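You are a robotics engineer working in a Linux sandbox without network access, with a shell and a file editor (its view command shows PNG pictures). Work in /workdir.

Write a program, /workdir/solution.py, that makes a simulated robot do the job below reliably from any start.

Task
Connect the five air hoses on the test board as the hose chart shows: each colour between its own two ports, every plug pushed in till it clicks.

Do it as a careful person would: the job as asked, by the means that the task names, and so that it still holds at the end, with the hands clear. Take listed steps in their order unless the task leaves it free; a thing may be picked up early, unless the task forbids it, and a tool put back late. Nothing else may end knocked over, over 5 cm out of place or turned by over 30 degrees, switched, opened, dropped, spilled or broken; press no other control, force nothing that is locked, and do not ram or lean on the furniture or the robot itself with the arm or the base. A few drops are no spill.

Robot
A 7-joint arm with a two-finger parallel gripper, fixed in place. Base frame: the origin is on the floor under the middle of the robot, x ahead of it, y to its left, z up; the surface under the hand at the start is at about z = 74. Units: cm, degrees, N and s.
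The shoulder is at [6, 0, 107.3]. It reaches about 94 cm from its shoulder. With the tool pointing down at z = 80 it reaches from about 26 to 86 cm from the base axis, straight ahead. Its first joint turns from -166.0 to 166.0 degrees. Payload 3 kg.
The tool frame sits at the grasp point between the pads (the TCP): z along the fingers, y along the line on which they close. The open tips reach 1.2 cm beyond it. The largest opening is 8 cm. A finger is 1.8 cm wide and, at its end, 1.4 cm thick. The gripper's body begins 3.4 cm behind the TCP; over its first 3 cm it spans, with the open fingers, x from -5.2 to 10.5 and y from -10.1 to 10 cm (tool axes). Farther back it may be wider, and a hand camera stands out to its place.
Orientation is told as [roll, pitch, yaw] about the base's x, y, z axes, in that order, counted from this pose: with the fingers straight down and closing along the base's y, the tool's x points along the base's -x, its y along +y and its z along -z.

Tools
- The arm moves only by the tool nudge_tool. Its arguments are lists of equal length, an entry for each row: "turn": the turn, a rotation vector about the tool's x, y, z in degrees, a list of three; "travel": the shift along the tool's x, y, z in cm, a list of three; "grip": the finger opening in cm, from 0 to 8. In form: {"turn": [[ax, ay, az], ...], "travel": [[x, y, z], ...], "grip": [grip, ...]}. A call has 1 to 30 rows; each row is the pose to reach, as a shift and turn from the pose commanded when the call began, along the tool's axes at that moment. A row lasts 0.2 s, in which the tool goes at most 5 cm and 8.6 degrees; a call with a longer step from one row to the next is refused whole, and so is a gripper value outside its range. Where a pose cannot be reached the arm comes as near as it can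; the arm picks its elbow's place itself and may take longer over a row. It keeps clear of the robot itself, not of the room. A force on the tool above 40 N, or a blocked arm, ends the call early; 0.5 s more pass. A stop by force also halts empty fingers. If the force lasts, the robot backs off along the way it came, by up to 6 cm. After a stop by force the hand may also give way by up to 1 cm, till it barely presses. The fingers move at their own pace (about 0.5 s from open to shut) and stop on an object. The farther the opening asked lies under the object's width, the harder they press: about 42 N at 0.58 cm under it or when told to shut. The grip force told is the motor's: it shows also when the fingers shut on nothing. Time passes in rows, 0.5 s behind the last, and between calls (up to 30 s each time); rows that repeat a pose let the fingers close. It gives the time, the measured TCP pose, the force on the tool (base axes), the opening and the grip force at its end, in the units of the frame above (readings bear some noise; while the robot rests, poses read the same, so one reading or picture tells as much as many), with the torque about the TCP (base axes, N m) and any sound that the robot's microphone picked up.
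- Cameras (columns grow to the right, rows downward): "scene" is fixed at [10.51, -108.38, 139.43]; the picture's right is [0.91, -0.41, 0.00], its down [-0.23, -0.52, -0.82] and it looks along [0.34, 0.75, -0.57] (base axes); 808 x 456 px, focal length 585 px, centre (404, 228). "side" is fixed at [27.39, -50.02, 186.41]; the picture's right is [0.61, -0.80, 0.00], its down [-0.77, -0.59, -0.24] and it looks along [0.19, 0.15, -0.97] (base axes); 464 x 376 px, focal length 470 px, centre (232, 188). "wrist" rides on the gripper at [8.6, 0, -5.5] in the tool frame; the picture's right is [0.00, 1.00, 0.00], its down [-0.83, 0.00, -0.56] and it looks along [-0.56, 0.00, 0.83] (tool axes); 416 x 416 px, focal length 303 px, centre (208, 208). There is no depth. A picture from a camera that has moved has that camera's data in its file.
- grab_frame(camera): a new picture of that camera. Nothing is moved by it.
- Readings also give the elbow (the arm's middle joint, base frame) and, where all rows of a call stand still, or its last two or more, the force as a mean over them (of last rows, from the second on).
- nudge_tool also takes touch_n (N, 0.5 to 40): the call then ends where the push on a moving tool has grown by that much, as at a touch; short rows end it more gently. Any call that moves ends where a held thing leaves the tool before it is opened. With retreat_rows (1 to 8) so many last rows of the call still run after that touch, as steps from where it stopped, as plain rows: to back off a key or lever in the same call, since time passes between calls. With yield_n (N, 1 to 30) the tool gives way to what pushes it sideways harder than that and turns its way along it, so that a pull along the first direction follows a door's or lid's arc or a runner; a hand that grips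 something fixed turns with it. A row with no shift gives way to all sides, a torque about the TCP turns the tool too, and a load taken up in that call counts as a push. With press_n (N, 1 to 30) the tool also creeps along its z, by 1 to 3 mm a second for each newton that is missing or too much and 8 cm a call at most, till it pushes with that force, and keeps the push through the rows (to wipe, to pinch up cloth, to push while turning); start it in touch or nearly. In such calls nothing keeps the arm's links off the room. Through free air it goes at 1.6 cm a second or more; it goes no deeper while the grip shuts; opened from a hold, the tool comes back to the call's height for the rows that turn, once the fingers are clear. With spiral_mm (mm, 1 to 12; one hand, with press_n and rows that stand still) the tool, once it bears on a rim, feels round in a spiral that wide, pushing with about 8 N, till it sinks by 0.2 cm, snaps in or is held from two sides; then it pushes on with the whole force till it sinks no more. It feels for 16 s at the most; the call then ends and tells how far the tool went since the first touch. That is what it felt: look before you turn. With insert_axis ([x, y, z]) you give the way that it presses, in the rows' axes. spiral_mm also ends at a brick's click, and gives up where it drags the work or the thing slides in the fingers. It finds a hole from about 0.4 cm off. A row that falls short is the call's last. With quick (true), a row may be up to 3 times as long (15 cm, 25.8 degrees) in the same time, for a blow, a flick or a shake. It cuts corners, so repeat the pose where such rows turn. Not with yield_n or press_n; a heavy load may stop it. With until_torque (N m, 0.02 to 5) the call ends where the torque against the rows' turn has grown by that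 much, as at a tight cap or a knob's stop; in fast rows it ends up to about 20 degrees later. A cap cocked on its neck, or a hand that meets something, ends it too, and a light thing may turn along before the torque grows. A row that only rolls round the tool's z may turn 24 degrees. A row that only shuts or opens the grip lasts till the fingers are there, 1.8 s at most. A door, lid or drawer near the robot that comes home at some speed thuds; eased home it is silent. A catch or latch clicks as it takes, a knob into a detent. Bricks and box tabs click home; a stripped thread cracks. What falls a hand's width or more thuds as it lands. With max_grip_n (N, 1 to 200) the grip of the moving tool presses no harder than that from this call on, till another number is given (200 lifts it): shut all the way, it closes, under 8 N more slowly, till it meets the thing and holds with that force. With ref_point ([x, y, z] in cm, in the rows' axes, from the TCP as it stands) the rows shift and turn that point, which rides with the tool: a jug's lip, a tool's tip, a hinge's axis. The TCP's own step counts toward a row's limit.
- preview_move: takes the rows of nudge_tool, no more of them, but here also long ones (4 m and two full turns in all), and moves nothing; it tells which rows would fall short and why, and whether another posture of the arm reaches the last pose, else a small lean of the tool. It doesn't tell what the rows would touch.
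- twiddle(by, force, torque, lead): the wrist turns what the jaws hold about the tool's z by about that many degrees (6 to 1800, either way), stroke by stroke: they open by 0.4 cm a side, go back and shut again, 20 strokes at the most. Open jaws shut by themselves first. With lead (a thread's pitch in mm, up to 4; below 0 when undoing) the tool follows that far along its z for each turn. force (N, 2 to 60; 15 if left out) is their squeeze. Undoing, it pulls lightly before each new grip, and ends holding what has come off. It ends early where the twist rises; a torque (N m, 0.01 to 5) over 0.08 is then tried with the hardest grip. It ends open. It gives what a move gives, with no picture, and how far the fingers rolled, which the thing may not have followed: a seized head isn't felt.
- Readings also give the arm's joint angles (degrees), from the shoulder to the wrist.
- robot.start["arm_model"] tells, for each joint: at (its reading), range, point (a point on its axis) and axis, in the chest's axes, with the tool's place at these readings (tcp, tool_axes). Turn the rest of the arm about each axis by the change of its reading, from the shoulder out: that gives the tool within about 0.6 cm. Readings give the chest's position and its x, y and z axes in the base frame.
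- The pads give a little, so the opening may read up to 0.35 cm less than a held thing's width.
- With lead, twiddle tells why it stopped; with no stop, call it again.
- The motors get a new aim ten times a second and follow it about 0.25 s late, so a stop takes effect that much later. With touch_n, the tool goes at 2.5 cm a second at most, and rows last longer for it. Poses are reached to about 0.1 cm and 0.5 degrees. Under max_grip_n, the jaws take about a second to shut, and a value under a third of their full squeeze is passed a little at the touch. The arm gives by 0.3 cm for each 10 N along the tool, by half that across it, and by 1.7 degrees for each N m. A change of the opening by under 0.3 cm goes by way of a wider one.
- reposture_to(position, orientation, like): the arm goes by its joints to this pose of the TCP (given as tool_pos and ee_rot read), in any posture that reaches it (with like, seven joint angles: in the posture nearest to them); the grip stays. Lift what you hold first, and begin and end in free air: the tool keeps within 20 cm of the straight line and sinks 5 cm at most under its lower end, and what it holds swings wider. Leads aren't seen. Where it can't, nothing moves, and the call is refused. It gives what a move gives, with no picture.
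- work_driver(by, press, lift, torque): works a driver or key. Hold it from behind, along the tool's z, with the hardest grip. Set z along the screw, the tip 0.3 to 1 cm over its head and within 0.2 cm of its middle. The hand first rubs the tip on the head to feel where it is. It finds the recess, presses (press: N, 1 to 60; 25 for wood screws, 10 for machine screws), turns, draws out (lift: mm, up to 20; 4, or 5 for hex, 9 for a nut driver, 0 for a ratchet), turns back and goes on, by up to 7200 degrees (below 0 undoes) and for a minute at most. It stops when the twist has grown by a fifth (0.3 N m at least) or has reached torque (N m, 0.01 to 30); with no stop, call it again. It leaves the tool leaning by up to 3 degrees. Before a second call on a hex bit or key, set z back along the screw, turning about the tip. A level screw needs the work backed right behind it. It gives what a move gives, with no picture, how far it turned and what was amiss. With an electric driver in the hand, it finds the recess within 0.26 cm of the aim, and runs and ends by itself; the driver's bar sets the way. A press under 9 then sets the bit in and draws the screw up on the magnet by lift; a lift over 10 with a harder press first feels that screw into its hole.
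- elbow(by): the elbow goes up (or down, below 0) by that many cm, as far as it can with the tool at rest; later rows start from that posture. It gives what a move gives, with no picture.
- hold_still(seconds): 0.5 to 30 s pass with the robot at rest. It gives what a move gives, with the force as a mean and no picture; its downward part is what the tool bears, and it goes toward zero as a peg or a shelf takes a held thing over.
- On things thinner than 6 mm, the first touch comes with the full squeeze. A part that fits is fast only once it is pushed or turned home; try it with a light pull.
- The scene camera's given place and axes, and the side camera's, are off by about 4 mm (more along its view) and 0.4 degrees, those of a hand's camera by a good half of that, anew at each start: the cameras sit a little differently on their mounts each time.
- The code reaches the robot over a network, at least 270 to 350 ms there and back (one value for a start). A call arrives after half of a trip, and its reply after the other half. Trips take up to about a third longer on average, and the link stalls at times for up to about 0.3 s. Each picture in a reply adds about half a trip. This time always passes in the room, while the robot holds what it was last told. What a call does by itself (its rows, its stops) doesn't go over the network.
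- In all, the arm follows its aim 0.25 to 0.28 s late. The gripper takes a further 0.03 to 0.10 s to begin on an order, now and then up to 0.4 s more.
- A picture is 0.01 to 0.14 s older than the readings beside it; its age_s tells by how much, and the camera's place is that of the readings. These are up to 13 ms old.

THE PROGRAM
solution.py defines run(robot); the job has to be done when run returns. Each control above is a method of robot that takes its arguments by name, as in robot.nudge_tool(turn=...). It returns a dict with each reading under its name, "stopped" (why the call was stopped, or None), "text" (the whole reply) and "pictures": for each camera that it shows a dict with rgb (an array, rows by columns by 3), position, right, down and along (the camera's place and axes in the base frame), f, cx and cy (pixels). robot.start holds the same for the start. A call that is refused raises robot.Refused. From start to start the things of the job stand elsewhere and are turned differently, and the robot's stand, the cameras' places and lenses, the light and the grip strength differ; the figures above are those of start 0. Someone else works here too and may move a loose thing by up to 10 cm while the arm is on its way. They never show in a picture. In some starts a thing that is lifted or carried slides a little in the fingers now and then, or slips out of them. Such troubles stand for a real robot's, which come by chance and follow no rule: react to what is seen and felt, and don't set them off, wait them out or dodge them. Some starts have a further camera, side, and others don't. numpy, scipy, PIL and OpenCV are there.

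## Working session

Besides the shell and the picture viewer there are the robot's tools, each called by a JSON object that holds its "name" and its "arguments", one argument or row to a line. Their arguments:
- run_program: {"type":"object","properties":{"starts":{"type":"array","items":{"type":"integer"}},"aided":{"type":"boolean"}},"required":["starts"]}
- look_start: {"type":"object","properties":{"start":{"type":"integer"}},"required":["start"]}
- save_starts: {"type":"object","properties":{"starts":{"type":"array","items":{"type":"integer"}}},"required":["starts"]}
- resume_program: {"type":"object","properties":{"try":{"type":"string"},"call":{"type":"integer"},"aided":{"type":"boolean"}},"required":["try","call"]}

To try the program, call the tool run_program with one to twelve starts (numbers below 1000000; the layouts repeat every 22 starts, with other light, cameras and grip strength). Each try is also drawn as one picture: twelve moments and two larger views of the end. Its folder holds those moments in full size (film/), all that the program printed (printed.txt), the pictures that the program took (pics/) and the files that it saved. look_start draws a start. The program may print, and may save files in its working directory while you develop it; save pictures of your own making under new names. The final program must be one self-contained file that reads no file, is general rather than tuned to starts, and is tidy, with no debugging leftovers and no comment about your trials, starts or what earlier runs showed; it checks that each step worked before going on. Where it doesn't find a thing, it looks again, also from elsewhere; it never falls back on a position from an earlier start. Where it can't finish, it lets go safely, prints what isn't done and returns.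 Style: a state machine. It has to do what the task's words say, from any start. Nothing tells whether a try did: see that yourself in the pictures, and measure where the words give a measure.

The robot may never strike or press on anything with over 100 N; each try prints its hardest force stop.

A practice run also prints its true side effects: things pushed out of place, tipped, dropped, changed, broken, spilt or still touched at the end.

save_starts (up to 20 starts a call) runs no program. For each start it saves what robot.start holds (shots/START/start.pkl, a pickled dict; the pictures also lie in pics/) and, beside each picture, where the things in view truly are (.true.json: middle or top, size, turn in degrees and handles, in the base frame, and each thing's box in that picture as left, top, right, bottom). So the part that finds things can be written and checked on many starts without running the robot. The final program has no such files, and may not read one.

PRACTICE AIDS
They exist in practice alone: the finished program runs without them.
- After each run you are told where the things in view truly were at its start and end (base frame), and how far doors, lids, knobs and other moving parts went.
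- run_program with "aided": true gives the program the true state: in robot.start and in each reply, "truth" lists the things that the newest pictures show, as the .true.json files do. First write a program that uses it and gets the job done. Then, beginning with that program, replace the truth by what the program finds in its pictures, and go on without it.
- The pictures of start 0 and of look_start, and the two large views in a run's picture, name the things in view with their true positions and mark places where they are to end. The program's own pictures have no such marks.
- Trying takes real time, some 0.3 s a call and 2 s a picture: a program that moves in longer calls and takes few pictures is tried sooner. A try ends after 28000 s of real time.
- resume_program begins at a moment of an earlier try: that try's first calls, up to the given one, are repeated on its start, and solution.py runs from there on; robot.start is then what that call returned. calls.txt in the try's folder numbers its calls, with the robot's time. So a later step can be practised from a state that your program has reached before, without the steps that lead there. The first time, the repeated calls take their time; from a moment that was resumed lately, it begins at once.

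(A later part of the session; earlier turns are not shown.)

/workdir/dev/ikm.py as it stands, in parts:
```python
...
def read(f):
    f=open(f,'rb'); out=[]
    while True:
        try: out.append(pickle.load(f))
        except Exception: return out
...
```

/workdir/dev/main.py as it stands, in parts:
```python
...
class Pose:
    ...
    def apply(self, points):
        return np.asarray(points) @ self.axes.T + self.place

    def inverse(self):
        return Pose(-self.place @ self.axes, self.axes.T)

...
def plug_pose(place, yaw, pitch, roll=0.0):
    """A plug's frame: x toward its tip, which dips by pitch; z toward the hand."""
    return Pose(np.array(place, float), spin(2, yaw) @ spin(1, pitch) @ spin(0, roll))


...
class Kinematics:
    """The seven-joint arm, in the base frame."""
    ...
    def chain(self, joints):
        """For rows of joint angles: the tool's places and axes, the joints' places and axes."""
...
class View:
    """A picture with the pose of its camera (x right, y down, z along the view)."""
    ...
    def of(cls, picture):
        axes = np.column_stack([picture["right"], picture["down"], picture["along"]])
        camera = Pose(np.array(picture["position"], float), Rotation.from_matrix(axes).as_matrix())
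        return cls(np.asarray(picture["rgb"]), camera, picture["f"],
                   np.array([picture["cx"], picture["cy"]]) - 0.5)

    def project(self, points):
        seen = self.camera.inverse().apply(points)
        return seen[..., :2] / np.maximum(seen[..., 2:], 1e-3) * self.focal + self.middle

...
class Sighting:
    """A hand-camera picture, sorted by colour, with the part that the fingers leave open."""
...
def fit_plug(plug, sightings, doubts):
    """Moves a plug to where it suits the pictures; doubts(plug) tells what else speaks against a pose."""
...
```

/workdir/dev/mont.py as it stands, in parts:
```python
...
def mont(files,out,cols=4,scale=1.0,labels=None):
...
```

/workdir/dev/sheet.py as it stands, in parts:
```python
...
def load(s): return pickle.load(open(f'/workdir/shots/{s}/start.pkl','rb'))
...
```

```bash
cd /workdir; cat dev/p5_room.py dev/p6_plan.py
```

```text
# ------------------------------------------------- what the hand must not hit


def box_points(xs, ys, zs, spacing=1.0):
    """Points all over the faces of a box."""
    marks = [np.linspace(low, high, int(np.ceil((high - low) / spacing)) + 1)
             for low, high in (xs, ys, zs)]
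    points = box_corners(*marks)
    return points[((points == points.min(0)) | (points == points.max(0))).any(1)]


def hand_points():
    """Points on the hand and the wrist, without the fingers, in the tool's frame."""
    camera = Pose(np.array([9.5, 0.0, -6.8]), CAMERA_IN_TOOL.axes)
    barrel = [radius * heading(angle) + UP * z for angle in range(0, 360, 20)
              for radius, z in ((4.5, -10.5), (4.5, -13), (5, -16), (5.5, -20), (5.5, -26))]
    return np.vstack([
        box_points((-2.1, 2.1), (-10.1, 10.1), (-9.0, -3.4), 1.1),
        box_points((-3.2, 3.2), (-5.0, 5.0), (-10.0, -5.5), 1.3),
        box_points((-5.2, -2.1), (-2.5, 2.5), (-9.0, -4.6), 1.3),
        box_points((3.2, 8.5), (-0.6, 0.6), (-10.5, -7.5), 1.2),
        camera.apply(box_points(*[(-1.2, 1.2)] * 3, 0.8)),
        box_points((-2.5, 2.5), (-8.8, 8.8), (-13.5, -11.0), 2.5), barrel])


def finger_points(opening):
    """Points on the fingers, in the tool's frame."""
    points = box_points((-0.9, 0.9), (0.0, 1.4), (-3.4, 1.2), 0.6)
    points[:, 1] = opening / 2 + points[:, 1] * (1 + ramp(points[:, 2], -0.9, -3.4))
    return np.vstack([points, points * [1, -1, 1]])


class Room:
    """Maps of the table top: how high things stand, and where hoses lie."""

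    CELL = 0.25
    XS, YS = np.arange(-32, 64, CELL), np.arange(-68, 68, CELL)
    GROUND = level_grid(XS, YS, 0.2)
    HAND = hand_points()

    def __init__(self):
        x, y = self.GROUND[..., 0], self.GROUND[..., 1]
        self.board = PLATE[2] * self.within(-PLATE[0], PLATE[0], -PLATE[1], PLATE[1], 0.15)
        for *sides, height in BLOCKS:
            self.board = np.maximum(self.board, height * self.within(*sides, 0.5))
        for top in PORTS.values():
            self.board = np.maximum(self.board, top[2] * self.around(top, PORT_RADIUS + 0.1))
        for top in BUTTONS:
            self.board = np.maximum(self.board, (top[2] + 0.3) * self.around(top, 1.2))
        self.beyond = (x > 22) | (abs(y) > 58)
        self.bare = np.zeros(x.shape, bool)  # where the table has been seen
        self.covered = np.zeros(x.shape, bool)  # where only something else has
        self.tall = np.zeros(x.shape, bool)
        self.supply = np.zeros(x.shape, bool)  # the black supply hose
        self.hoses = {colour: np.zeros(x.shape, bool) for colour in HOSE_COLOURS}
        self.set_standing([])

    def within(self, x0, x1, y0, y1, border=0.0):
        return np.outer((self.YS >= y0 - border) & (self.YS <= y1 + border),
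                        (self.XS >= x0 - border) & (self.XS <= x1 + border))

    def around(self, place, radius):
        return np.hypot(self.XS - place[0], self.YS[:, None] - place[1]) <= radius

    def widened(self, cells, border):
        return cv2.distanceTransform(np.uint8(~cells), cv2.DIST_L2, 5) * self.CELL <= border

    def at(self, grid, points):
        cells = np.rint((np.asarray(points)[..., :2] - [self.XS[0], self.YS[0]]) / self.CELL)
        cells = np.clip(cells.astype(int), 0, [len(self.XS) - 1, len(self.YS) - 1])
        return grid[cells[..., 1], cells[..., 0]]

    def set_standing(self, ports):
        """Takes in which ports hold a plug."""
        self.standing = list(ports)
        self.heights = np.maximum(self.board, CHART_HEIGHT * self.widened(self.tall, 1.0))
        self.heights = np.maximum(self.heights, 0.8 * self.supply)
        for name in ports:
            top = PORTS[name][2] + SEATED_HEIGHT + FERRULE + 0.3
            self.heights = np.maximum(self.heights, top * self.around(PORTS[name], 1.3))
        self.arm_heights = ndimage.maximum_filter(self.heights, int(11 / self.CELL))
        loops = sum(self.around(PORTS[name], 12) for name in ports) > 0
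        self.travel_heights = np.maximum(self.arm_heights, LOOP_HEIGHT * loops)

    def bulky(self, cells):
        """The cells that belong to patches wider than hoses."""
        return self.widened(~self.widened(~cells, 1.6), 2.4) & cells

    def take_in(self, sightings):
        """Marks the chart and other tall things: there, no sighting shows the table."""
        bare, covered = np.zeros_like(self.bare), np.zeros_like(self.bare)
        for sighting in sightings:
            seen = sighting.view.sample(sighting.open, self.GROUND) > 0.9
            table = sighting.view.sample(sighting.maps["table"], self.GROUND) > 0.5
            bare |= seen & table
            covered |= self.bulky(seen & ~table)
        self.bare = bare | (self.bare & ~covered)
        self.covered = (self.covered | covered) & ~self.bare
        self.supply |= ~self.bare & self.within(-6, 22, 22, 56) & np.logical_or.reduce(
            [sighting.view.sample(sighting.maps["black"] * sighting.open, self.GROUND) > 0.5
             for sighting in sightings])
        self.tall = (self.bulky(~self.bare) & self.beyond
                     | self.bulky(self.covered) & ~self.within(-32, 22, -48, 48)
                     & self.within(-12, 64, -68, 68))
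        labels, count = ndimage.label(self.bulky(self.covered & self.within(22, 64, -48, 48)))
        if count:
            chart = labels == np.bincount(labels[labels > 0]).argmax()
            hull = cv2.convexHull(np.argwhere(chart)[:, ::-1].astype(np.int32))
            self.tall |= cv2.fillConvexPoly(np.zeros(chart.shape, np.uint8), hull, 1) > 0
        self.set_standing(self.standing)

    def blank_out(self, sighting):
        """Hides the tall things in a sighting, for the chart shows hoses too."""
        view, (height, width) = sighting.view, sighting.open.shape
        pixels = level_grid(np.arange(width) - view.middle[0], np.arange(height) - view.middle[1],
                            view.focal)
        rays = pixels / view.focal @ view.camera.axes.T
        ground = view.camera.place + rays * view.camera.place[2] / np.maximum(-rays[..., 2:], 0.05)
        sighting.open *= self.at(self.widened(~self.tall, 1.0), ground)

    def note_hoses(self, sightings):
        """Marks where hoses lie, as far as the sightings show the table top."""
        for colour in HOSE_COLOURS:
            shown, seen = np.zeros((2,) + self.bare.shape)
            for sighting in sightings:
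                visible = sighting.view.sample(sighting.open, self.GROUND) > 0.9
                shown += visible & (sighting.view.sample(sighting.maps[colour], self.GROUND) > 0.3)
                seen += visible
            self.hoses[colour] = np.where(seen > 0, shown > 0.55 * seen, self.hoses[colour])

    def clearance(self, path, opening, heights=None):
        """The least height of the hand and of its fingers over anything, along a path."""
        heights = self.heights if heights is None else heights
        gaps = []
        for points, spare in ((self.HAND, 0.4), (finger_points(opening), 0.0)):
            points = np.array([pose.apply(points) for pose in path])
            gaps.append((points[..., 2] - self.at(heights, points)).min() - spare)
        return min(gaps)

    def clutter(self, plug, others):
        """Heights of the loose plugs, and of the hoses, around one plug."""
        offset = self.GROUND - plug.place
        own = ((abs(offset @ heading(plug.yaw + 90)) < 1.15)
               & (abs(offset @ heading(plug.yaw)) < 4.5))
        hoses = np.zeros(own.shape, bool)
        for colour, cells in self.hoses.items():
            hoses |= cells & ~own if colour == plug.colour else cells
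        plugs = np.zeros(own.shape, bool)
        for other in others:
            if np.linalg.norm(other.place - plug.place) > 1.1:
                for along in (-0.7, 0.0, 0.7):
                    plugs |= self.around(other.place + along * other.axis, 0.85)
        return 1.3 * plugs, 2 * HOSE_RADIUS * hoses

    def arm_clearance(self, joints):
        """For joint places (..., 7, 3), the least height of the forearm's surface over anything."""
        elbows, wrists = joints[..., 3, :], joints[..., 4, :]
        points = np.stack([wrists + share * (elbows - wrists) for share in (0, 0.25, 0.5, 1)])
        return (points[..., 2] - 7.0 - self.at(self.arm_heights, points)).min(0)


# ----------------------------------------------------------------- planning

TRAVEL_HEIGHT = 38.0
CARRY_HEIGHT = 46.0  # a hose hangs clear of the table from here
HOVER = TIP + 0.5  # a held plug's middle over its port, before the push
TRAIL_LENGTH = 26.5  # from a port to where the loose end of its hose comes to rest
WIDE, NARROW = 3.2, 2.3  # openings around a plug
ENOUGH_ROOM = 5.0  # degrees that each joint keeps from its ends


def sweep(keys, grip):
    """The tool's way while a held plug goes through keys of x, y, z, yaw, pitch and roll."""
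    keys = np.array(keys, float)
    path = [plug_pose(keys[0, :3], *keys[0, 3:]) @ grip]
    for start, end in zip(keys, keys[1:]):
        change = end - start
        count = int(max(np.linalg.norm(change[:3]) / 1.5, np.linalg.norm(change[3:]) / 4)) + 1
        for key in start + np.outer(np.arange(1, count + 1) / count, change):
            path.append(plug_pose(key[:3], *key[3:]) @ grip)
    return path


@dataclass
class Grasp:
    """A way to hold a plug."""
    plug: Plug
    roll: float
    grip: Pose
    opening: float
    cost: float = 0.0

    @property
    def key(self):
        return [*self.plug.place, self.plug.yaw, self.plug.pitch, self.roll]

    @property
    def frame(self):
        return plug_pose(self.plug.place, *self.key[3:])

    @property
    def pose(self):
        return self.frame @ self.grip

    @property
    def hover(self):
        """Where the hand takes its last look: straight back from the plug, or straight up."""
        back = self.frame.axes[:, 2] if self.plug.pitch < 45 else -self.pose.axes[:, 2]
        return self.pose.shifted(5.5 * back)


class Planner:
    """Works out ways for the hand that touch nothing and that the arm can follow."""

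    def __init__(self, arm, room):
        self.arm, self.room = arm, room
        self.loose = []  # the loose plugs as last seen

    def follow_up(self, path, joints):
        """For rows of starting postures: how good each is for a path, and where it ends."""
        kinematics, board = self.arm.kinematics, self.arm.board
        history, room = kinematics.track(joints, [board @ pose for pose in path])
        places = kinematics.chain(history.reshape(-1, 7))[2].reshape(len(path), -1, 7, 3)
        gap = self.room.arm_clearance(board.inverse().apply(places)).min(0)
        return np.minimum(room, ENOUGH_ROOM + 3 * gap), history[-1]

    def postures_for(self, path):
        """Postures at a path's start from which the arm can follow it, best first, with merits."""
        joints = self.arm.kinematics.postures(self.arm.board @ path[0])
        if not len(joints):
            return []
        room = self.follow_up(path, joints)[0]
        merit = (np.minimum(room, 22) - 0.06 * abs(joints[:, 2]) - 0.04 * abs(joints[:, 4])
                 - 0.015 * abs(joints - self.arm.joints).sum(1))
        return [(merit[k], joints[k]) for k in np.argsort(-merit) if room[k] > ENOUGH_ROOM]

    def room_from_here(self, path):
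        return self.follow_up(line(self.arm.aim, path[0]) + path, self.arm.joints[None])[0][0]

    def swing_is_free(self, joints):
        """Whether the hand stays over everything while the joints go to a posture."""
        kinematics, to_board = self.arm.kinematics, self.arm.board.inverse()
        places, axes, points, _ = kinematics.chain(np.linspace(self.arm.joints, joints, 25))
        path = [to_board @ Pose(*pose) for pose in zip(places, axes)]
        return (self.room.clearance(path, 8.0, self.room.travel_heights) > 0
                and self.room.arm_clearance(to_board.apply(points)).min() > 0)

    def grasps(self, plug):
        """The ways to grasp a plug in which the hand touches nothing else, best first."""
        plugs, hoses = self.room.clutter(plug, self.loose)
        heights = np.maximum(self.room.heights, plugs)
        holds = [(38, 0.75), (38, 0.96), (42, 0.96), (46, 0.96), (50, 0.96)]
        found = []
        for roll in (0, -12, 12, -25, 25, -45, 45):
            for rank, (slant, depth) in enumerate(holds):
                for opening in (WIDE, NARROW):
                    grasp = Grasp(plug, roll, grip_pose(slant, depth), opening)
                    if self.room.clearance([grasp.pose], opening, heights) < 0.08:
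                        continue
                    tips = np.vstack([grasp.pose.apply(finger_points(gap))
                                      for gap in (1.5, 2.5, opening + 0.3)])
                    pinched = (tips[:, 2] < self.room.at(hoses, tips)).any()
                    grasp.cost = (rank + abs(roll) / 5 + 3 * (opening == NARROW) + 20 * pinched
                                  + 4 * (slant > 42) + 4 * (slant > 46))
                    if self.room.clearance(line(grasp.pose, grasp.hover), opening, heights) > 0:
                        found.append(grasp)
        return sorted(found, key=lambda grasp: grasp.cost)

    def way_down(self, grasp):
        """From the height of travel by a view from the side to the hover over a plug.

        Returns the way to the side view and the way on from there.
        """
        hover = grasp.hover
        for side, rise in ((7, 3), (-7, 3), (7, 9), (-7, 9), (4, 5), (-4, 5), (0, 5)):
            aside = hover.shifted(side * hover.axes[:, 1] + rise * UP - 2 * heading(grasp.plug.yaw))
            top = aside.shifted(UP * (TRAVEL_HEIGHT - aside.place[2]))
            legs = line(top, aside), line(aside, hover)
            if self.room.clearance(legs[0][::2] + legs[1], 8.0) > 1.0:
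                yield legs

    def ways_up(self, grasp):
        """Ways to lift a free hose by a grasped plug until it hangs."""
        place, (yaw, pitch, roll) = grasp.plug.place, grasp.key[3:]
        toward_board = unit(np.append((np.array([8.0, 0.0]) - place[:2]), 0))
        back = -heading(yaw)
        for drift in (back, unit(back + toward_board), toward_board, 0 * back):
            keys = [grasp.key, [*(place + UP * 4), yaw, pitch, roll]]
            for far, height, dip in ((3, 13, 15), (10, 27, 40), (15, CARRY_HEIGHT, 55)):
                keys.append([*(place + far * drift)[:2], height, yaw, max(dip, pitch), roll])
            path = sweep(keys, grasp.grip)
            if self.room.clearance(path[3:], 1.3) > 0.5:
                yield path

    def fits_port(self, port, lean, grip):
        """Whether the hand has room to push a plug home and to let go of it."""
        top = PORTS[port]
        path = sweep([[*(top + UP * rise), lean, 90, 0] for rise in (HOVER, SEATED_HEIGHT)], grip)
        heights = np.where(self.room.around(top, PORT_RADIUS + 0.2), 0, self.room.heights)
        shaken = [path[-1].shifted(0.3 * heading(angle)) for angle in range(0, 360, 90)]
        return self.room.clearance(path + shaken, NARROW + 0.3, heights) > 0

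    def ways_across(self, step, grasp):
        """Ways to bring the loose end of a hose, whose other end is plugged in, over its port."""
        anchor, top = PORTS[step.partner], PORTS[step.port]
        place, (yaw, pitch, roll) = grasp.plug.place, grasp.key[3:]
        start, end = bearing(place - anchor), bearing(top - anchor)
        far, near = (np.linalg.norm((point - anchor)[:2]) for point in (place, top))
        inward = -heading(start) * np.clip(far - 22, 0, 4)
        for lean in step.leans + tuple(range(-20, -111, -15)) + (30, 45, 60, 75):
            if not self.fits_port(step.port, lean, grasp.grip):
                continue
            turn = wrap(lean - yaw)
            before = top + 4 * heading(lean) + UP * (HOVER + 5)
            arrive = bearing(before - anchor)
            for swing in (11, 8, 14):
                keys = [grasp.key, [*(place + inward + UP * 6), yaw, pitch + 3, roll]]
                for share, radius, height, dip in ((0.25, 18, 14, 45), (0.55, swing, 17, 65),
                                                   (0.8, (swing + near) / 2, 16, 82)):
                    middle = anchor + min(radius, max(far, near)) * heading(
                        start + share * (arrive - start))
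                    keys.append([*middle[:2], height, yaw + share * turn, max(dip, pitch),
                                 roll * (1 - share)])
                keys += [[*before, yaw + turn, 90, 0], [*(top + UP * (HOVER + 1.5)), yaw + turn, 90, 0],
                         [*(top + UP * HOVER), yaw + turn, 90, 0]]
                path = sweep(keys, grasp.grip)
                if self.room.clearance(path[4:-3], 1.3) > 0.3:
                    yield path
                    break

    def fetch(self, step, plug, tethered):
        """The best way to pick a plug up: its cost, the grasp, the posture and the way down."""
        best = None
        for grasp in self.grasps(plug)[:1] + self.grasps(plug)[3:4]:
            ways_on = self.ways_across(step, grasp) if tethered else self.ways_up(grasp)
            for rank, onward in zip(range(4), ways_on):
                for _, legs in zip(range(2), self.way_down(grasp)):
                    path = legs[0][::2] + legs[1] + line(grasp.hover, grasp.pose) + onward
                    for merit, _ in self.postures_for(path)[:1]:
                        cost = grasp.cost + 2 * rank - merit
                        if best is None or cost < best[0]:
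                            best = cost, grasp, legs, path
                if best is not None and best[0] < grasp.cost - 5:
                    return best
        return best

    def way_to_lay(self, step, grip):
        """From the carrying height down to a port, so that the hose's loose end comes to rest
        where it can be picked up."""
        top = PORTS[step.port]
        second = next(other for other in STEPS if other.port == step.partner)
        standing = self.room.standing
        options = []
        for rank, trail in enumerate(step.trails or (-100, 65)):
            rest = Plug(step.colour, np.append((top + TRAIL_LENGTH * heading(trail))[:2], 1.1),
                        trail, 21)
            plugs, hoses = self.room.clutter(rest, self.loose)
            crowd = sum((np.maximum(plugs, hoses / 4) + self.room.supply)[
                self.room.around(rest.place, radius)].max() for radius in (2, 3.5, 5))
            options.append((rank + 4 * crowd, trail, rest))
        fallback = None
        for _, trail, rest in sorted(options, key=lambda option: option[0]):
            for lean in step.leans + (-20, -10, 0):
                roll = wrap(trail + 180 - lean)
                if abs(roll) > 95 or not self.fits_port(step.port, lean, grip):
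                    continue
                keys = [[*(top + far * heading(trail))[:2], height, trail + 180, pitch, roll]
                        for far, height, pitch in ((19, CARRY_HEIGHT, 60), (19, 28, 60), (9, 17, 80),
                                                   (0, top[2] + HOVER + 3, 90),
                                                   (0, top[2] + HOVER, 90))]
                path = sweep(keys, grip)
                if self.room.clearance(path[:-3], 1.3) < 0.3 or not self.postures_for(path):
                    continue
                fallback = fallback or path
                self.room.set_standing(standing + [step.port])
                can_go_on = self.fetch(second, rest, True)
                self.room.set_standing(standing)
                if can_go_on:
                    return path
                break
        return fallback

    def way_out(self):
        """From between the ports back along the fingers, then up to the height of travel."""
        here = self.arm.aim
        options = []
        for back, rise in ((12, 3), (8, 5), (6, 3), (4, 1), (0, 3)):
            clear = here.shifted(-back * here.axes[:, 2] + rise * UP)
            top = clear.shifted(UP * max(TRAVEL_HEIGHT - clear.place[2], 0))
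            path = line(here, clear, top)
            if self.room.clearance(path[3:], NARROW + 0.3) > 0.3:
                options.append((min(self.room_from_here(path), ENOUGH_ROOM), -len(options), path))
        return max(options)[2] if options else line(here, here.shifted(UP * 25))
```

```bash
cd /workdir; cat dev/p7_job.py; cat dev/syn.py dev/rec.py dev/t3.py dev/ikm.py dev/close.py
```

```text
# -------------------------------------------------------- the state machine


def log(*words, **more):
    pass


class Job:
    """Each state is a method that acts, checks the result and returns the next state."""

    MAX_SETBACKS = 7  # for one port

    def __init__(self, robot):
        self.arm = Arm(robot)
        self.room = Room()
        self.planner = Planner(self.arm, self.room)
        self.white = np.full(3, 200.0)
        self.seated = []  # the ports that hold their plug
        self.setbacks = dict.fromkeys(PORTS, 0)
        self.step = self.grasp = self.legs = self.grip = self.port_pose = None
        self.trails, self.fresh = {}, False

    def run(self):
        state = self.find_board
        while state is not None:
            log("==", state.__name__, self.arm.reply["time"], self.step and self.step.port)
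            try:
                state = state()
            except Setback as setback:
                print("%s: %s" % (self.step.port if self.step else "board", setback))
                log("SETBACK", setback)
                state = self.recover if self.step else None

    # ---- helpers

    @property
    def tethered(self):
        return self.step.partner in self.seated

    def sight(self):
        sighting = Sighting(self.arm.look(), self.white, self.arm.width)
        return sighting

    def rise(self, height=TRAVEL_HEIGHT):
        here = self.arm.aim
        if here.place[2] < height - 2:
            self.arm.follow([here.shifted(UP * (height - here.place[2]))])

    def travel(self, path):
        """Brings the raised hand to a path's start, in a posture that suits the whole path."""
        postures = self.planner.postures_for(path)
        free = [joints for _, joints in postures if self.planner.swing_is_free(joints)]
        for joints in free[:4]:
            if self.arm.reposture(path[0], joints):
                log("  posture", joints.round(), self.arm.joints, self.arm.reply["time"])
                return
        middle = looking_down(5, 5, 58, self.view_yaw(5, 5))
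        for _, joints in self.planner.postures_for([middle])[:4]:
            if self.planner.swing_is_free(joints) and self.arm.reposture(middle, joints):
                break
        for _, joints in self.planner.postures_for(path)[:8]:
            if self.planner.swing_is_free(joints) and self.arm.reposture(path[0], joints):
                log("  posture by the middle", joints.round(), self.arm.reply["time"])
                return
        raise Setback("found no way for the arm")

    def view_yaw(self, x, y, turn=-105):
        """A yaw for looking down at a place that keeps the wrist well bent."""
        shoulder = self.arm.board.inverse().apply(self.arm.kinematics.shoulder)
        return bearing(np.array([x, y]) - shoulder[:2]) + turn

    def viewpoint(self, x, y, height=47.0):
        """A pose from which the camera looks down on a spot, as steeply as the arm's reach allows."""
        shoulder = self.arm.board.inverse().apply(self.arm.kinematics.shoulder)[:2]
        away = np.array([x, y]) - shoulder
        eye = shoulder + unit(away) * np.clip(np.linalg.norm(away), 36, 60)
        return looking_pose((*eye, height), (x, y, 0), self.view_yaw(x, y))

    def look_from(self, poses):
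        """Pictures from several poses in the free space over the table."""
        self.rise()
        top = poses[0].shifted(UP * max(TRAVEL_HEIGHT - poses[0].place[2], 0))
        path = line(self.arm.aim, *poses)
        if (self.planner.room_from_here(path) < 2 * ENOUGH_ROOM
                or self.room.clearance(path[::2], 8.0) < 3):
            self.travel(line(top, *poses))
        views = []
        for pose in poses:
            self.arm.follow([pose], opening=8.0, rest=1)
            views.append(self.arm.look())
        return views

    def survey(self, spots):
        """Looks down on some spots, and brings the maps and the list of loose plugs up to date."""
        if np.linalg.norm(self.arm.aim.place[:2] - spots[-1]) < np.linalg.norm(
                self.arm.aim.place[:2] - spots[0]):
            spots = spots[::-1]
        views = self.look_from([self.viewpoint(*spot) for spot in spots])
        self.take_in(views)

    def take_in(self, views):
        sightings = [Sighting(view, self.white, 8.0) for view in views]
        self.room.take_in(sightings)
        for sighting in sightings:
            self.room.blank_out(sighting)
        self.room.note_hoses(sightings)
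        self.note_plugs(sightings, [plug for colour in HOSE_COLOURS
                                    for plug in find_plugs(sightings, colour, self.may_be_loose)])

    def may_be_loose(self, place):
        return not self.room.at(self.room.covered & self.room.tall, place) and not (
            place[2] > 5 and any(np.linalg.norm(PORTS[port][:2] - place[:2]) < 1.5
                                 for port in self.seated)) and place[2] < 9

    def note_plugs(self, sightings, plugs):
        unseen = [plug for plug in self.planner.loose if not any(
            sighting.at(sighting.open, plug.place + box_corners((-2, 2), (-2, 2), (0,))).min() > 0.5
            for sighting in sightings) and all(
                np.linalg.norm(plug.place - other.place) > 1.5 for other in plugs)]
        self.planner.loose = plugs + unseen
        log("  loose", ["%s %s %d %d %.2f" % (p.colour[0], p.place.round(1), p.yaw, p.pitch, p.match) for p in plugs], len(unseen))

    def held_grip(self):
        """Where the plug sits between the fingers now, or None if there is none."""
        if not 0.9 < self.arm.width < 1.7:
            return None
        sighting = self.sight()
        sighting.view = replace(sighting.view, camera=self.grip @ CAMERA_IN_TOOL @ self.arm.mount)
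        sighting.open[:] = 1

        def doubts(plug):
            return np.array([plug.place[2] * 3, plug.pitch / 4, plug.yaw / 4])

        fits = [fit_plug(Plug(self.step.colour, np.array([along, 0, 0]), 0, 0), [sighting], doubts)
                for along in (0.0, -0.7, 0.7)]
        plug = max(fits, key=lambda fit: fit.match)
        log("  held", plug.place.round(2), round(plug.yaw, 1), round(plug.pitch, 1), round(plug.swell, 2), round(plug.match, 2), self.arm.width, truth=("held", self.arm.pose @ self.grip.inverse(), self.step.colour))
        if plug.match < 0.6:
            return None
        return Pose(np.array([plug.place[0], 0, 0]), np.eye(3)).inverse() @ self.grip

    # ---- states

    def find_board(self):
        """Finds the board roughly in the fixed camera, then exactly with the hand's."""
        arm = self.arm
        arm.set_board(sight_board(View.of(arm.robot.start["pictures"]["scene"]))[0])
        self.room.tall = self.room.within(26, 64, -68, 68)
        self.room.set_standing([])
        views = self.look_from([
            looking_pose((-2, -2, 37), (0, 0, 5), self.view_yaw(0, 0, -165)),
            looking_pose((-1, 10, 23), (0, 8, 5), self.view_yaw(0, 8, -115)),
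            looking_pose((6, -12, 23), (0, -6, 5), self.view_yaw(0, -8, -70)),
            self.viewpoint(14, -26), self.viewpoint(20, 4), self.viewpoint(16, 34)])
        board, arm.mount, agreeing = calibrate(views)
        log("  calibration", agreeing, board.place.round(2), arm.mount.place.round(2))
        if agreeing < 15:
            raise Setback("did not find the board's ports")
        arm.set_board(arm.board @ board)
        views = [replace(view, camera=board.inverse() @ view.camera @ arm.mount) for view in views]
        self.white = plate_white(views)
        self.take_in(views[3:])
        self.fresh = True
        return self.next_step

    def next_step(self):
        todo = [step for step in STEPS if step.port not in self.seated
                and self.setbacks[step.port] < self.MAX_SETBACKS]
        self.step = todo[0] if todo else None
        return self.find_plug if todo else self.finish

    def find_plug(self):
        """Looks for the plug to be taken next and plans how to get at it."""
        step = self.step
        if self.tethered:
            anchor = PORTS[step.partner]
            spot = self.trails.get(step.partner, anchor)[:2]
            spot = anchor[:2] + 0.85 * (spot - anchor[:2])
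            self.survey([spot + [5, 0], spot - [5, 0]])
        elif not self.fresh:
            self.survey([(14, -24), (18, 4), (16, 34)])
        self.fresh = False
        plugs = [plug for plug in self.planner.loose if plug.colour == step.colour]
        if self.tethered:
            def strain(plug):
                away = plug.place - anchor
                return abs(np.linalg.norm(away[:2]) - TRAIL_LENGTH) / 5 + abs(wrap(plug.yaw - bearing(away))) / 30
            plugs = sorted(plugs, key=strain)[:1]
        plans = [plan for plan in (self.planner.fetch(step, plug, self.tethered) for plug in plugs) if plan]
        log("  plans", [(round(p[0], 1), str(p[1].plug), p[1].cost) for p in plans], "of", len(plugs))
        if not plans:
            raise Setback("no %s plug within reach" % step.colour)
        _, self.grasp, self.legs, path = min(plans, key=lambda plan: plan[0] - 0.1 * plan[1].plug.place[1] * (step.port == "LIFT P"))
        self.travel(path)
        return self.inspect

    def inspect(self):
        """Measures the plug from close by, from two sides."""
        sightings = []
        for leg in self.legs:
            self.arm.go(leg, opening=6.0, rest=2)
            sightings.append(self.sight())
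        rough = self.grasp.plug
        plugs = find_plugs(sightings, rough.colour, lambda place: np.linalg.norm((place - rough.place)[:2]) < 5)
        plugs = [plug for plug in plugs if abs(wrap(plug.yaw - rough.yaw)) < 40 and plug.match > 0.75]
        if not plugs:
            raise Setback("the %s is no longer there" % rough)
        plug = min(plugs, key=lambda plug: np.linalg.norm(plug.place - rough.place))
        log("  close", plug.place.round(2), round(plug.yaw, 1), round(plug.pitch, 1), round(plug.match, 2), truth=("plug", plug_pose(plug.place, plug.yaw, plug.pitch), plug.colour))
        if plug.place[2] < resting_height(replace(plug, pitch=0)) + 0.15 and plug.pitch < 6:
            plug = replace(plug, pitch=0, place=np.append(plug.place[:2], resting_height(replace(plug, pitch=0))))
        self.room.note_hoses(sightings)
        self.planner.loose = [other for other in self.planner.loose if other is not rough]
        for grasp in self.planner.grasps(plug)[:6]:
            ways = self.planner.ways_across(self.step, grasp) if self.tethered else self.planner.ways_up(grasp)
            for way in ways:
                if self.planner.room_from_here(line(grasp.hover, grasp.pose) + way) > 3:
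                    self.grasp, self.onward = grasp, way
                    log("  grasp", grasp.cost, grasp.roll, grasp.grip.place, grasp.opening)
                    return self.take
        raise Setback("cannot get at the %s" % plug)

    def take(self):
        """Closes the fingers on the plug."""
        arm, grasp = self.arm, self.grasp
        near = grasp.pose.shifted((grasp.hover.place - grasp.pose.place) * 0.4)
        arm.go(line(arm.aim, grasp.hover, near), 2.0, opening=grasp.opening, rest=2)
        arm.follow([grasp.pose], 0.45, rest=1, touch_n=6)
        short = arm.pose.distance_to(grasp.pose)[0]
        log("  down", round(short, 2), arm.force.round(1))
        if short > 0.25:
            raise Setback("the fingers met something on their way to the plug")
        arm.set_opening(0.0)
        self.grip = grasp.grip
        if self.held_grip() is None:
            raise Setback("the fingers missed the plug")
        return self.carry

    def carry(self):
        """Brings the plug over its port."""
        arm = self.arm
        arm.go(self.onward, 2.5, rest=2)
        if not self.tethered:
            path = self.planner.way_to_lay(self.step, self.grip)
            if path is None:
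                raise Setback("found no way to the port")
            self.travel(path)
            self.trails[self.step.port] = PORTS[self.step.port] + TRAIL_LENGTH * unit(np.append(((path[0] @ self.grip.inverse()).place - PORTS[self.step.port])[:2], 0))
            log("  trail", self.trails[self.step.port].round(1))
            arm.go(path, 2.2, rest=2)
        return self.push

    def push(self):
        """Pushes the plug in till it clicks."""
        arm, top = self.arm, PORTS[self.step.port]
        hover = arm.aim @ self.grip.inverse()
        grip = self.held_grip()
        if grip is None:
            raise Setback("lost the plug")
        lean = bearing(hover.axes[:, 2])
        for offset in (0.0, 0.5, -0.5):
            start = plug_pose(top + UP * HOVER + offset * heading(lean), lean, 90) @ grip
            arm.go([start], 1.0, rest=1)
            down = (-UP @ arm.aim.axes).tolist()
            arm.rows([arm.aim] * 3, press_n=16, spiral_mm=4, insert_axis=down)
            at = (arm.pose @ grip.inverse()).place - top
            clicked = arm.heard("snap")
            log("  pushed", at.round(2), clicked, arm.force.round(1), arm.reply["time"])
            if not clicked and at[2] < TIP - 0.25:
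                arm.rows([arm.aim] * 8, press_n=21, insert_axis=down)
                at = (arm.pose @ grip.inverse()).place - top
                clicked = arm.heard("snap")
                log("  again", at.round(2), clicked, arm.force.round(1), arm.reply["time"])
            if clicked or at[2] < SEATED_HEIGHT + 0.15:
                return self.let_go
            arm.go([arm.aim.shifted(UP * (HOVER - at[2]))], 1.0)
        raise Setback("the plug did not go in")

    def let_go(self):
        """Opens the fingers, draws back and looks at the plug."""
        arm, step = self.arm, self.step
        arm.set_opening(NARROW + 0.3)
        path = self.planner.way_out()
        arm.go(path[:5], 2.0, rest=1)
        arm.set_opening(5.0)
        sighting = self.sight()
        top = PORTS[step.port]
        plug = fit_plug(Plug(step.colour, top + UP * SEATED_HEIGHT, 0, 90), [sighting],
                        lambda plug: np.append(30 * (plug.place - top)[:2], plug.pitch - 90))
        log("  stands", (plug.place - top).round(2), round(plug.match, 2), truth=("plug", plug_pose(plug.place, 0, 90), plug.colour))
        self.seated.append(step.port)
        self.room.set_standing(self.seated)
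        arm.follow(path[4:])
        log("  out", scene=True)
        return self.next_step

    def recover(self):
        """Lets go and clears the table, to try the step afresh."""
        self.setbacks[self.step.port] += 4
        self.arm.set_opening(WIDE)
        self.arm.follow(self.planner.way_out(), 2.5)
        return self.next_step

    def finish(self):
        self.rise()
        missing = [step.port for step in STEPS if step.port not in self.seated]
        print("Not done: " + ", ".join(missing) if missing else "All five hoses are connected.")
        return None


def run(robot):
    Job(robot).run()
"""a Job per layout, with the room as a recorded survey shows it (cached in rooms.pkl)"""
import pickle,main,glob,os,time
from main import *
np.set_printoptions(suppress=True,precision=1,linewidth=170)
class Fake:
    def __init__(s,start): s.start=start
def files():
    F={}
    for f in sorted(glob.glob('/workdir/runs/01[3456]_*/rec.pkl')):
        if os.path.getsize(f)>3.5e6: F[int(f.split('start')[1].split('/')[0])%22]=f
    return F
def build():
    from ikm import read
    out={}
    for k,f in sorted(files().items()):
        L=read(f); S=L[0][2]; R=[o for n,kw,o in L if n=='grab_frame' and 'wrist' in o['pictures']][:9 if '013_' in f else 6]
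        out[k]=dict(start=S,R=R)
    pickle.dump(out,open('/workdir/dev/surveys.pkl','wb'))
def survey(k,D=None):
    d=(D or pickle.load(open('/workdir/dev/surveys.pkl','rb')))[k]; J=Job(Fake(d['start']))
    board=sight_board(View.of(d['start']['pictures']['scene']))[0]; V=[View.of(o['pictures']['wrist']) for o in d['R']]
    b,m,cnt=calibrate([replace(v,camera=board.inverse()@v.camera) for v in V[:6]]); board=board@b
    V=[replace(v,camera=board.inverse()@v.camera@m) for v in V]; J.arm.set_board(board); J.arm.mount=m; J.white=plate_white(V); J.take_in(V[3:]); J.V=V; J.cnt=cnt
    return J
def cache():
    D=pickle.load(open('/workdir/dev/surveys.pkl','rb')); out={}
    for k in D:
        J=survey(k,D); r=J.room
        out[k]=dict(start={a:b for a,b in D[k]['start'].items() if a!='pictures'},board=(J.arm.board.place,J.arm.board.axes),cnt=J.cnt,
          room={a:getattr(r,a) for a in ('bare','covered','tall','supply','hoses')},loose=[vars(p) for p in J.planner.loose])
    pickle.dump(out,open('/workdir/dev/rooms.pkl','wb'))
C=None
def make(k):
    global C
    C=C or pickle.load(open('/workdir/dev/rooms.pkl','rb'))
    import copy; d=copy.deepcopy(C[k]); J=Job(Fake(d['start'])); J.arm.set_board(Pose(*d['board']))
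    for a,b in d['room'].items(): setattr(J.room,a,b)
    J.room.set_standing([]); J.planner.loose=[Plug(**p) for p in d['loose']]; J.sh=J.arm.board.inverse().apply(J.arm.kinematics.shoulder); J.cnt=d['cnt']
    return J
if __name__=='__main__':
    build(); cache()
import pickle,time
class Rec:
    """records every call for offline replay"""
    def __init__(s,robot):
        s._r=robot; s.start=robot.start; s.Refused=robot.Refused; s._f=open('rec.pkl','wb'); pickle.dump(('start',{},robot.start),s._f); s._f.flush(); s.n=0
    def __getattr__(s,name):
        def call(**kw):
            s.n+=1
            try: o=getattr(s._r,name)(**kw)
            except s.Refused as e:
                print('  REFUSED',name,str(e)[:300]); pickle.dump((name,kw,{'refused':str(e)}),s._f); s._f.flush(); raise
            pickle.dump((name,kw,o),s._f); s._f.flush(); s.last=o
            ex=[l[:160] for l in o['text'].split('\n') if l.split(':')[0] not in STD]
            if ex and name!='grab_frame': print('  [%d %s t=%s]'%(s.n,name,o.get('time')),ex)
            return o
        return call
STD={'time','tool_pos','ee_rot','ft_force','moment','gripper_width','grip_force','joint angles','elbow','chest position','chest axes',"joints allow a turn about the tool's z of",'mean force','truth'}
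def read(run):
    import glob
    f=open(glob.glob('/workdir/runs/%03d_*'%run)[0]+'/rec.pkl','rb'); out=[]
    while True:
        try: out.append(pickle.load(f))
        except Exception: return out
import rec,glob,time,pickle
from main import *
from ikm import read
def loadrun(f,n=6):
    L=read(f); S=L[0][2]
    board,score=sight_board(View.of(S['pictures']['scene']))
    R=[o for nme,kw,o in L if nme=='grab_frame' and 'wrist' in o['pictures']]
    V=[View.of(o['pictures']['wrist']) for o in R]
    t=time.time()
    b,m,cnt=calibrate([replace(v,camera=board.inverse()@v.camera) for v in V[:n]]); board=board@b
    V=[replace(v,camera=board.inverse()@v.camera@m) for v in V]
    return L,R,V,board,m,(round(float(score),2),cnt,b.place.round(2),round(bearing(b.axes[:,0]),2),m.place.round(3),Rotation.from_matrix(m.axes).as_rotvec(degrees=True).round(2),round(time.time()-t,1))
if __name__=='__main__':
  for f in sorted(glob.glob('/workdir/runs/013*/rec.pkl')):
    L,R,V,board,m,info=loadrun(f); w=plate_white(V); print(f[14:26],board.place.round(2),round(bearing(board.axes[:,0]),2),info,w)
    cols={}
    for o,v in zip(R,V):
        for t in o['truth']:
            if 'plug' in t['name']:
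                p=board.inverse().apply(t['centre']); px=v.project(p)
                if 10<px[0]<400 and 10<px[1]<280:
                    c=v.rgb[int(px[1]+.5)-1:int(px[1]+.5)+2,int(px[0]+.5)-1:int(px[0]+.5)+2].reshape(-1,3).mean(0); cols.setdefault(t['name'][:3],[]).append(c/w)
        c=v.sample(v.rgb,level_grid(np.arange(11,26.),np.arange(-40,40.),0)).reshape(-1,3); c=c[c.min(1)>0]
        if len(c)>200: cols.setdefault('tab',[]).append(np.median(c,0)/w)
    print('   ',{k:np.median(v,0).round(2).tolist() for k,v in sorted(cols.items())})
import pickle,glob,sys
from main import *
def read(f):
    f=open(f,'rb'); out=[]
    while True:
        try: out.append(pickle.load(f))
        except Exception: return out
def fkj(K,q):
    p,R=K.shoulder,np.eye(3); P=[];A=[]
    for ax,l,a in zip(K.AXES,K.LINKS,q):
        p=p+R@l; P.append(p); A.append(R[:,ax]); R=R@spin(ax,a)
    p=p+R[:,2]*20.7; A=np.array(A)
    return Pose(p,R),np.vstack([np.cross(A,p-np.array(P)).T/50,A.T])
def track(K,q,poses,gain=0,home=None,W=np.ones(7)):
    for T in poses:
        for it in range(3):
            C,J=fkj(K,q); e=np.r_[(T.place-C.place)/50,Rotation.from_matrix(T.axes@C.axes.T).as_rotvec()]
            Jp=(J*W).T@np.linalg.inv((J*W)@J.T+1e-5*np.eye(6)); d=np.degrees(Jp@e)
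            if gain and it==0: d+=(np.eye(7)-Jp@J)@(home-q)*gain
            q=q+d
    return q
def data(pat):
    D=[]
    for f in sorted(glob.glob(pat)):
        L=read(f); K=Kinematics(L[0][2]); prev=L[0][2]
        for n,kw,o in L[1:]:
            if 'joint angles' not in o: continue
            if n=='nudge_tool' and not o['stopped'] and 'out of reach' not in o['text'] and len(kw['turn'])>4:
                q=np.array(prev['joint angles']); C=fkj(K,q)[0]
                D.append((K,q,[C.stepped(np.array(t),np.array(r)) for t,r in zip(kw['travel'],kw['turn'])],np.array(o['joint angles'])))
            prev=o
    return D
if __name__=='__main__':
    for K,q,P,q1 in data(sys.argv[1]):
        print(len(P),q.round(),q1.round(),(track(K,q,P)-q1).round())
"""collects the close looks and in-hand pictures of aided runs with the truth"""
from t3 import *
import re,sys
def collect(pattern):
    out=[]
    for d in sorted(glob.glob('/workdir/runs/'+pattern)):
        L,R,V,board,m,info=loadrun(d+'/rec.pkl'); w=plate_white(V[:6]); B=board.inverse()
        def sig(n):
            o=L[n][2]; v=View.of(o['pictures']['wrist']); return replace(v,camera=B@v.camera@m),o['gripper_width']
        def truth(n,place):
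            T=[t for k in (n,n-1,n-2) for t in L[k][2].get('truth',[]) if 'plug' in t['name']]
            t=min(T,key=lambda t:np.linalg.norm(B.apply(t['centre'])-place)); return t['name'].split()[0],B.apply(t['centre']),t
        for l in open(d+'/log.txt'):
            g=re.match(r'\[(\d+)\]   close \[(.*?)\] (\S+) (\S+)',l)
            if g:
                n=int(g[1]); place=np.array(g[2].split(),float); ks=[k for k in range(n-5,n+1) if L[k][0]=='grab_frame'][-2:]
                col,c,t=truth(n,place); out.append(dict(run=d[14:],n=n,views=[sig(k) for k in ks],white=w,col=col,c=c,t=t,est=Plug(col,place,float(g[3]),float(g[4]))))
    return out
if __name__=='__main__':
    C=collect('014_*'); pickle.dump(C,open('close.pkl','wb'))
    from mont import mont
    ims=[]
    for c in sorted(C,key=lambda c:c['c'][2]-c['est'].place[2])[:10:2]+C[:1]:
        print(c['run'],c['n'],c['col'],(c['est'].place-c['c']).round(2),c['est'].pitch,c['t'].get('tilt'))
        for v,op in c['views']:
            S=Sighting(v,c['white'],op); u=v.project(c['c']).astype(int); sl=np.s_[max(u[1]-70,0):u[1]+70,max(u[0]-40,0):u[0]+40]
            ims.append(np.hstack([v.rgb[sl][...,::-1],np.dstack([S.maps[c['col']][sl]*255]*3).astype('u1')]))
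    mont(ims,'../v/a.png',4,2)
```

```bash
cd /workdir/dev; sed -i "s/return replace(v,camera=B@v.camera@m),o\['gripper_width'\]/return replace(v,camera=B@v.camera@m),next(L[k][2]['gripper_width'] for k in range(n,-1,-1) if 'gripper_width' in L[k][2])/" close.py; python close.py 2>&1 | tail -20; cat mont.py
```

```text
014_start0 194 red [ 0.08 -0.16  0.33] 8.2 90
014_start2 17 blue [ 0.01 -0.2   0.29] 3.4 90
014_start2 180 yellow [-0.    0.1   0.27] 7.7 90
014_start2 110 blue [0.03 0.16 0.26] 11.2 90
014_start11 169 red [-0.02 -0.06  0.12] 5.7 90
014_start0 19 blue [ 0.01 -0.2   0.09] 3.2 90
import sys,cv2,numpy as np,glob,os
def mont(files,out,cols=4,scale=1.0,labels=None):
    ims=[]
    for i,f in enumerate(files):
        im=cv2.imread(f) if isinstance(f,str) else f.copy()
        im=cv2.resize(im,None,fx=scale,fy=scale,interpolation=cv2.INTER_CUBIC if scale>1 else cv2.INTER_AREA)
        l=labels[i] if labels else (os.path.basename(f)[:-4] if isinstance(f,str) else str(i))
        cv2.putText(im,l,(3,14),0,0.5,(255,255,255),3); cv2.putText(im,l,(3,14),0,0.5,(0,0,200),1); ims.append(im)
    h=max(i.shape[0] for i in ims); w=max(i.shape[1] for i in ims)
    rows=(len(ims)+cols-1)//cols; M=np.zeros((rows*h,cols*w,3),np.uint8)
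    for k,i in enumerate(ims): M[k//cols*h:k//cols*h+i.shape[0],k%cols*w:k%cols*w+i.shape[1]]=i
    cv2.imwrite(out,M)
if __name__=='__main__':
    mont(sys.argv[3:],'/workdir/v/a.png',int(sys.argv[1]),float(sys.argv[2]))
```

View /workdir/v/a.png

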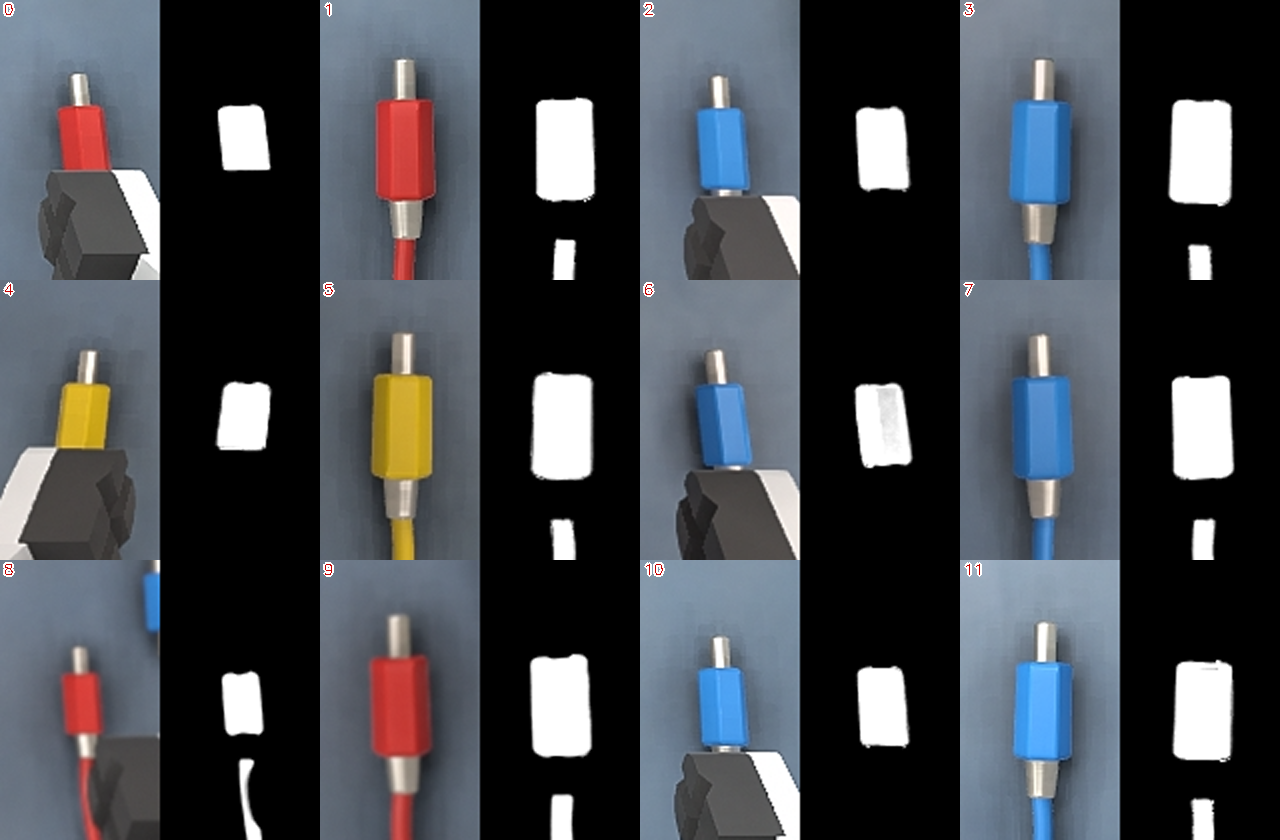

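```bash
cd /workdir/dev; cat > t11.py <<'E'
import pickle
from main import *
np.set_printoptions(suppress=True,precision=2,linewidth=170)
C=pickle.load(open('close.pkl','rb'))
for c in C:
    S=[Sighting(v,c['white'],op) for v,op in c['views']]
    e=c['est']; t=replace(e,place=c['c']-0.1*e.axis,pitch=0 if c['t'].get('tilt')==90 else e.pitch)
    out=[]
    for s in S:
        f=fit_plug(t,[s],lambda p:np.array([50*(p.place[2]-t.place[2]),p.pitch-t.pitch]))
        d=plug_pose(t.place,t.yaw,0).inverse().apply(f.place); cam=plug_pose(t.place,t.yaw,0).inverse().apply(s.view.camera.place)
        out+=[d[:2],round(f.swell,2),round(f.match,2),cam.round(0)]
    print(c['run'][4:],c['n'],c['col'][:3],c['t'].get('tilt'),'z %.2f'%c['c'][2],(e.place-c['c'])[2].round(2),*out)
E
python t11.py
```

```text
start0 19 blu 90 z 0.58 0.09 [-0.01  0.01] -0.2 0.99 [-2.  7. 20.] [-0.03 -0.01] 0.2 0.96 [ 1. -0. 17.]
start0 58 gre 90 z 0.58 0.08 [0.08 0.02] -0.31 0.99 [-1.  7. 20.] [ 0.01 -0.01] 0.07 0.97 [ 1.  0. 17.]
start0 84 gre 71 z 0.98 -0.05 [0.02 0.12] -0.18 0.99 [ 3.  7. 19.] [-0.02  0.06] 0.06 0.97 [ 5.  0. 16.]
start0 110 blu 70 z 0.98 0.21 [ 0.02 -0.02] 0.33 0.98 [  1. -10.  18.] [ 0.03 -0.02] 0.12 0.95 [ 3. -4. 16.]
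start0 129 blu 57 z 1.38 -0.36 [0. 0.] 0.0 0.0 [-0. -7. 19.] [0.12 0.08] -0.13 0.94 [ 2.  0. 16.]
start0 148 blu 90 z 0.58 0.04 [-0.03  0.04] 0.15 0.98 [-2. -7. 26.] [-0.04  0.05] 0.07 0.96 [ 0.  0. 17.]
start0 161 blu 71 z 0.98 -0.05 [-0.06 -0.13] -0.15 0.97 [-2. -7. 19.] [0.02 0.01] 0.04 0.91 [ 1. -0. 16.]
start0 194 red 90 z 0.58 0.33 [0. 0.] 0.0 0.0 [-1.  7. 20.] [-0.03 -0.03] 0.1 0.97 [ 1. -0. 17.]
start0 222 yel 90 z 0.58 0.03 [ 0.01 -0.13] -0.08 0.98 [-1. -7. 20.] [-0.02 -0.04] 0.18 0.97 [ 1. -0. 17.]
start11 18 blu 90 z 0.63 -0.01 [-0.03 -0.  ] 0.17 0.98 [-1. -7. 26.] [-0.03  0.03] 0.02 0.97 [ 1.  0. 16.]
start11 33 blu 90 z 0.63 -0.0 [-0.04  0.01] 0.17 0.98 [-1. -7. 25.] [-0.03  0.03] 0.07 0.97 [ 1. -0. 16.]
start11 73 gre 90 z 0.63 -0.05 [ 0.02 -0.06] -0.05 0.98 [-1. -7. 19.] [0.02 0.03] 0.15 0.97 [ 0.  0. 17.]
start11 98 gre 71 z 1.03 -0.08 [ 0.06 -0.04] -0.16 0.99 [ 3. -7. 18.] [0.03 0.02] -0.11 0.97 [ 5. -0. 15.]
start11 169 red 90 z 0.63 0.12 [0.07 0.01] 0.18 0.98 [ 1.  7. 25.] [0.03 0.  ] 0.07 0.96 [ 2.  0. 16.]
start11 196 yel 90 z 0.63 -0.02 [ 0.   -0.06] -0.07 0.98 [ 0. -7. 19.] [0.01 0.02] -0.08 0.97 [ 2.  0. 16.]
start11 222 red 90 z 0.73 -0.13 [ 0.03 -0.07] 0.07 0.98 [-1. -7. 19.] [ 0.03 -0.  ] 0.06 0.97 [ 1. -0. 17.]
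start2 17 blu 90 z 0.60 0.29 [0. 0.] 0.0 0.0 [-1.  7. 19.] [-0.05 -0.01] 0.27 0.96 [ 1.  0. 16.]
start2 56 gre 90 z 0.60 0.31 [-0.02  0.  ] -0.32 0.99 [-1.  7. 19.] [-0.07  0.  ] 0.13 0.97 [ 1.  0. 16.]
start2 82 gre 71 z 1.00 0.01 [ 0.02 -0.04] -0.12 0.99 [ 4. -7. 18.] [0. 0.] 0.2 0.97 [ 6.  0. 15.]
start2 110 blu 90 z 0.60 0.26 [0. 0.] 0.0 0.0 [-0.  7. 19.] [-0.01  0.01] 0.04 0.96 [ 1.  0. 16.]
start2 153 red 90 z 0.60 0.09 [-0.   -0.02] 0.09 0.98 [-0. -7. 25.] [0.02 0.01] -0.09 0.97 [ 2.  0. 16.]
start2 180 yel 90 z 0.60 0.27 [0. 0.] 0.0 0.0 [-1. -7. 19.] [0.01 0.01] 0.11 0.96 [ 1.  0. 16.]
start2 193 yel 90 z 0.60 0.28 [0. 0.] 0.0 0.0 [-0. -7. 19.] [-0. -0.] -0.02 0.96 [ 1.  0. 16.]
start2 218 yel 90 z 0.60 0.27 [0. 0.] 0.0 0.0 [-1. -7. 19.] [0.03 0.01] 0.09 0.97 [ 1.  0. 16.]
start2 231 yel 90 z 0.60 0.11 [0. 0.] 0.0 0.0 [-0. -7. 19.] [-0.  0.] -0.02 0.96 [ 2.  0. 16.]
```

```bash
cd /workdir/dev
cat > t12.py <<'E'
from t3 import *
from mont import mont
ims=[]
for d in sorted(glob.glob('/workdir/runs/014_*')):
    L=read(d+'/rec.pkl'); K=Kinematics(L[0][2]); last=L[0][2]; k=0
    for n,kw,o in L:
        if 'joint angles' in o: last=o
        if 'scene' in o.get('pictures',{}) and n=='grab_frame':
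            k+=1
            if k not in (1,3): continue
            v=View.of(o['pictures']['scene']); im=v.rgb[...,::-1].copy()
            t,a,P,D=K.chain(np.array([last['joint angles']])); P,D=P[0],D[0]
            S=[(P[3],6),(P[3]+5*D[3],6),(P[3]-5*D[3],6),(P[4]-22*D[4],5.5),(P[4]-11*D[4]+7*D[5],4),(P[4],5.5),(P[4]+8*D[5],5),(P[6],5.5),(P[6]-3.5*D[6],5),(P[6]+7*D[6],5)]
            for c,r in S:
                px=v.project(c); z=v.camera.inverse().apply(c)[2]; cv2.circle(im,tuple(px.astype(int)),int(r*v.focal/z),(0,0,255),1)
            c=v.project(P[4]).astype(int); x0=np.clip(c[0]-200,0,408); ims.append(im[:330,x0:x0+400])
mont(ims,'../v/a.png',3,1.1); print(K.limits)
E
python t12.py
```

```text
[[-164.  164.]
 [ -99.   99.]
 [-164.  164.]
 [   6.  174.]
 [-164.  164.]
 [ -33.  179.]
 [-209.  119.]]
```

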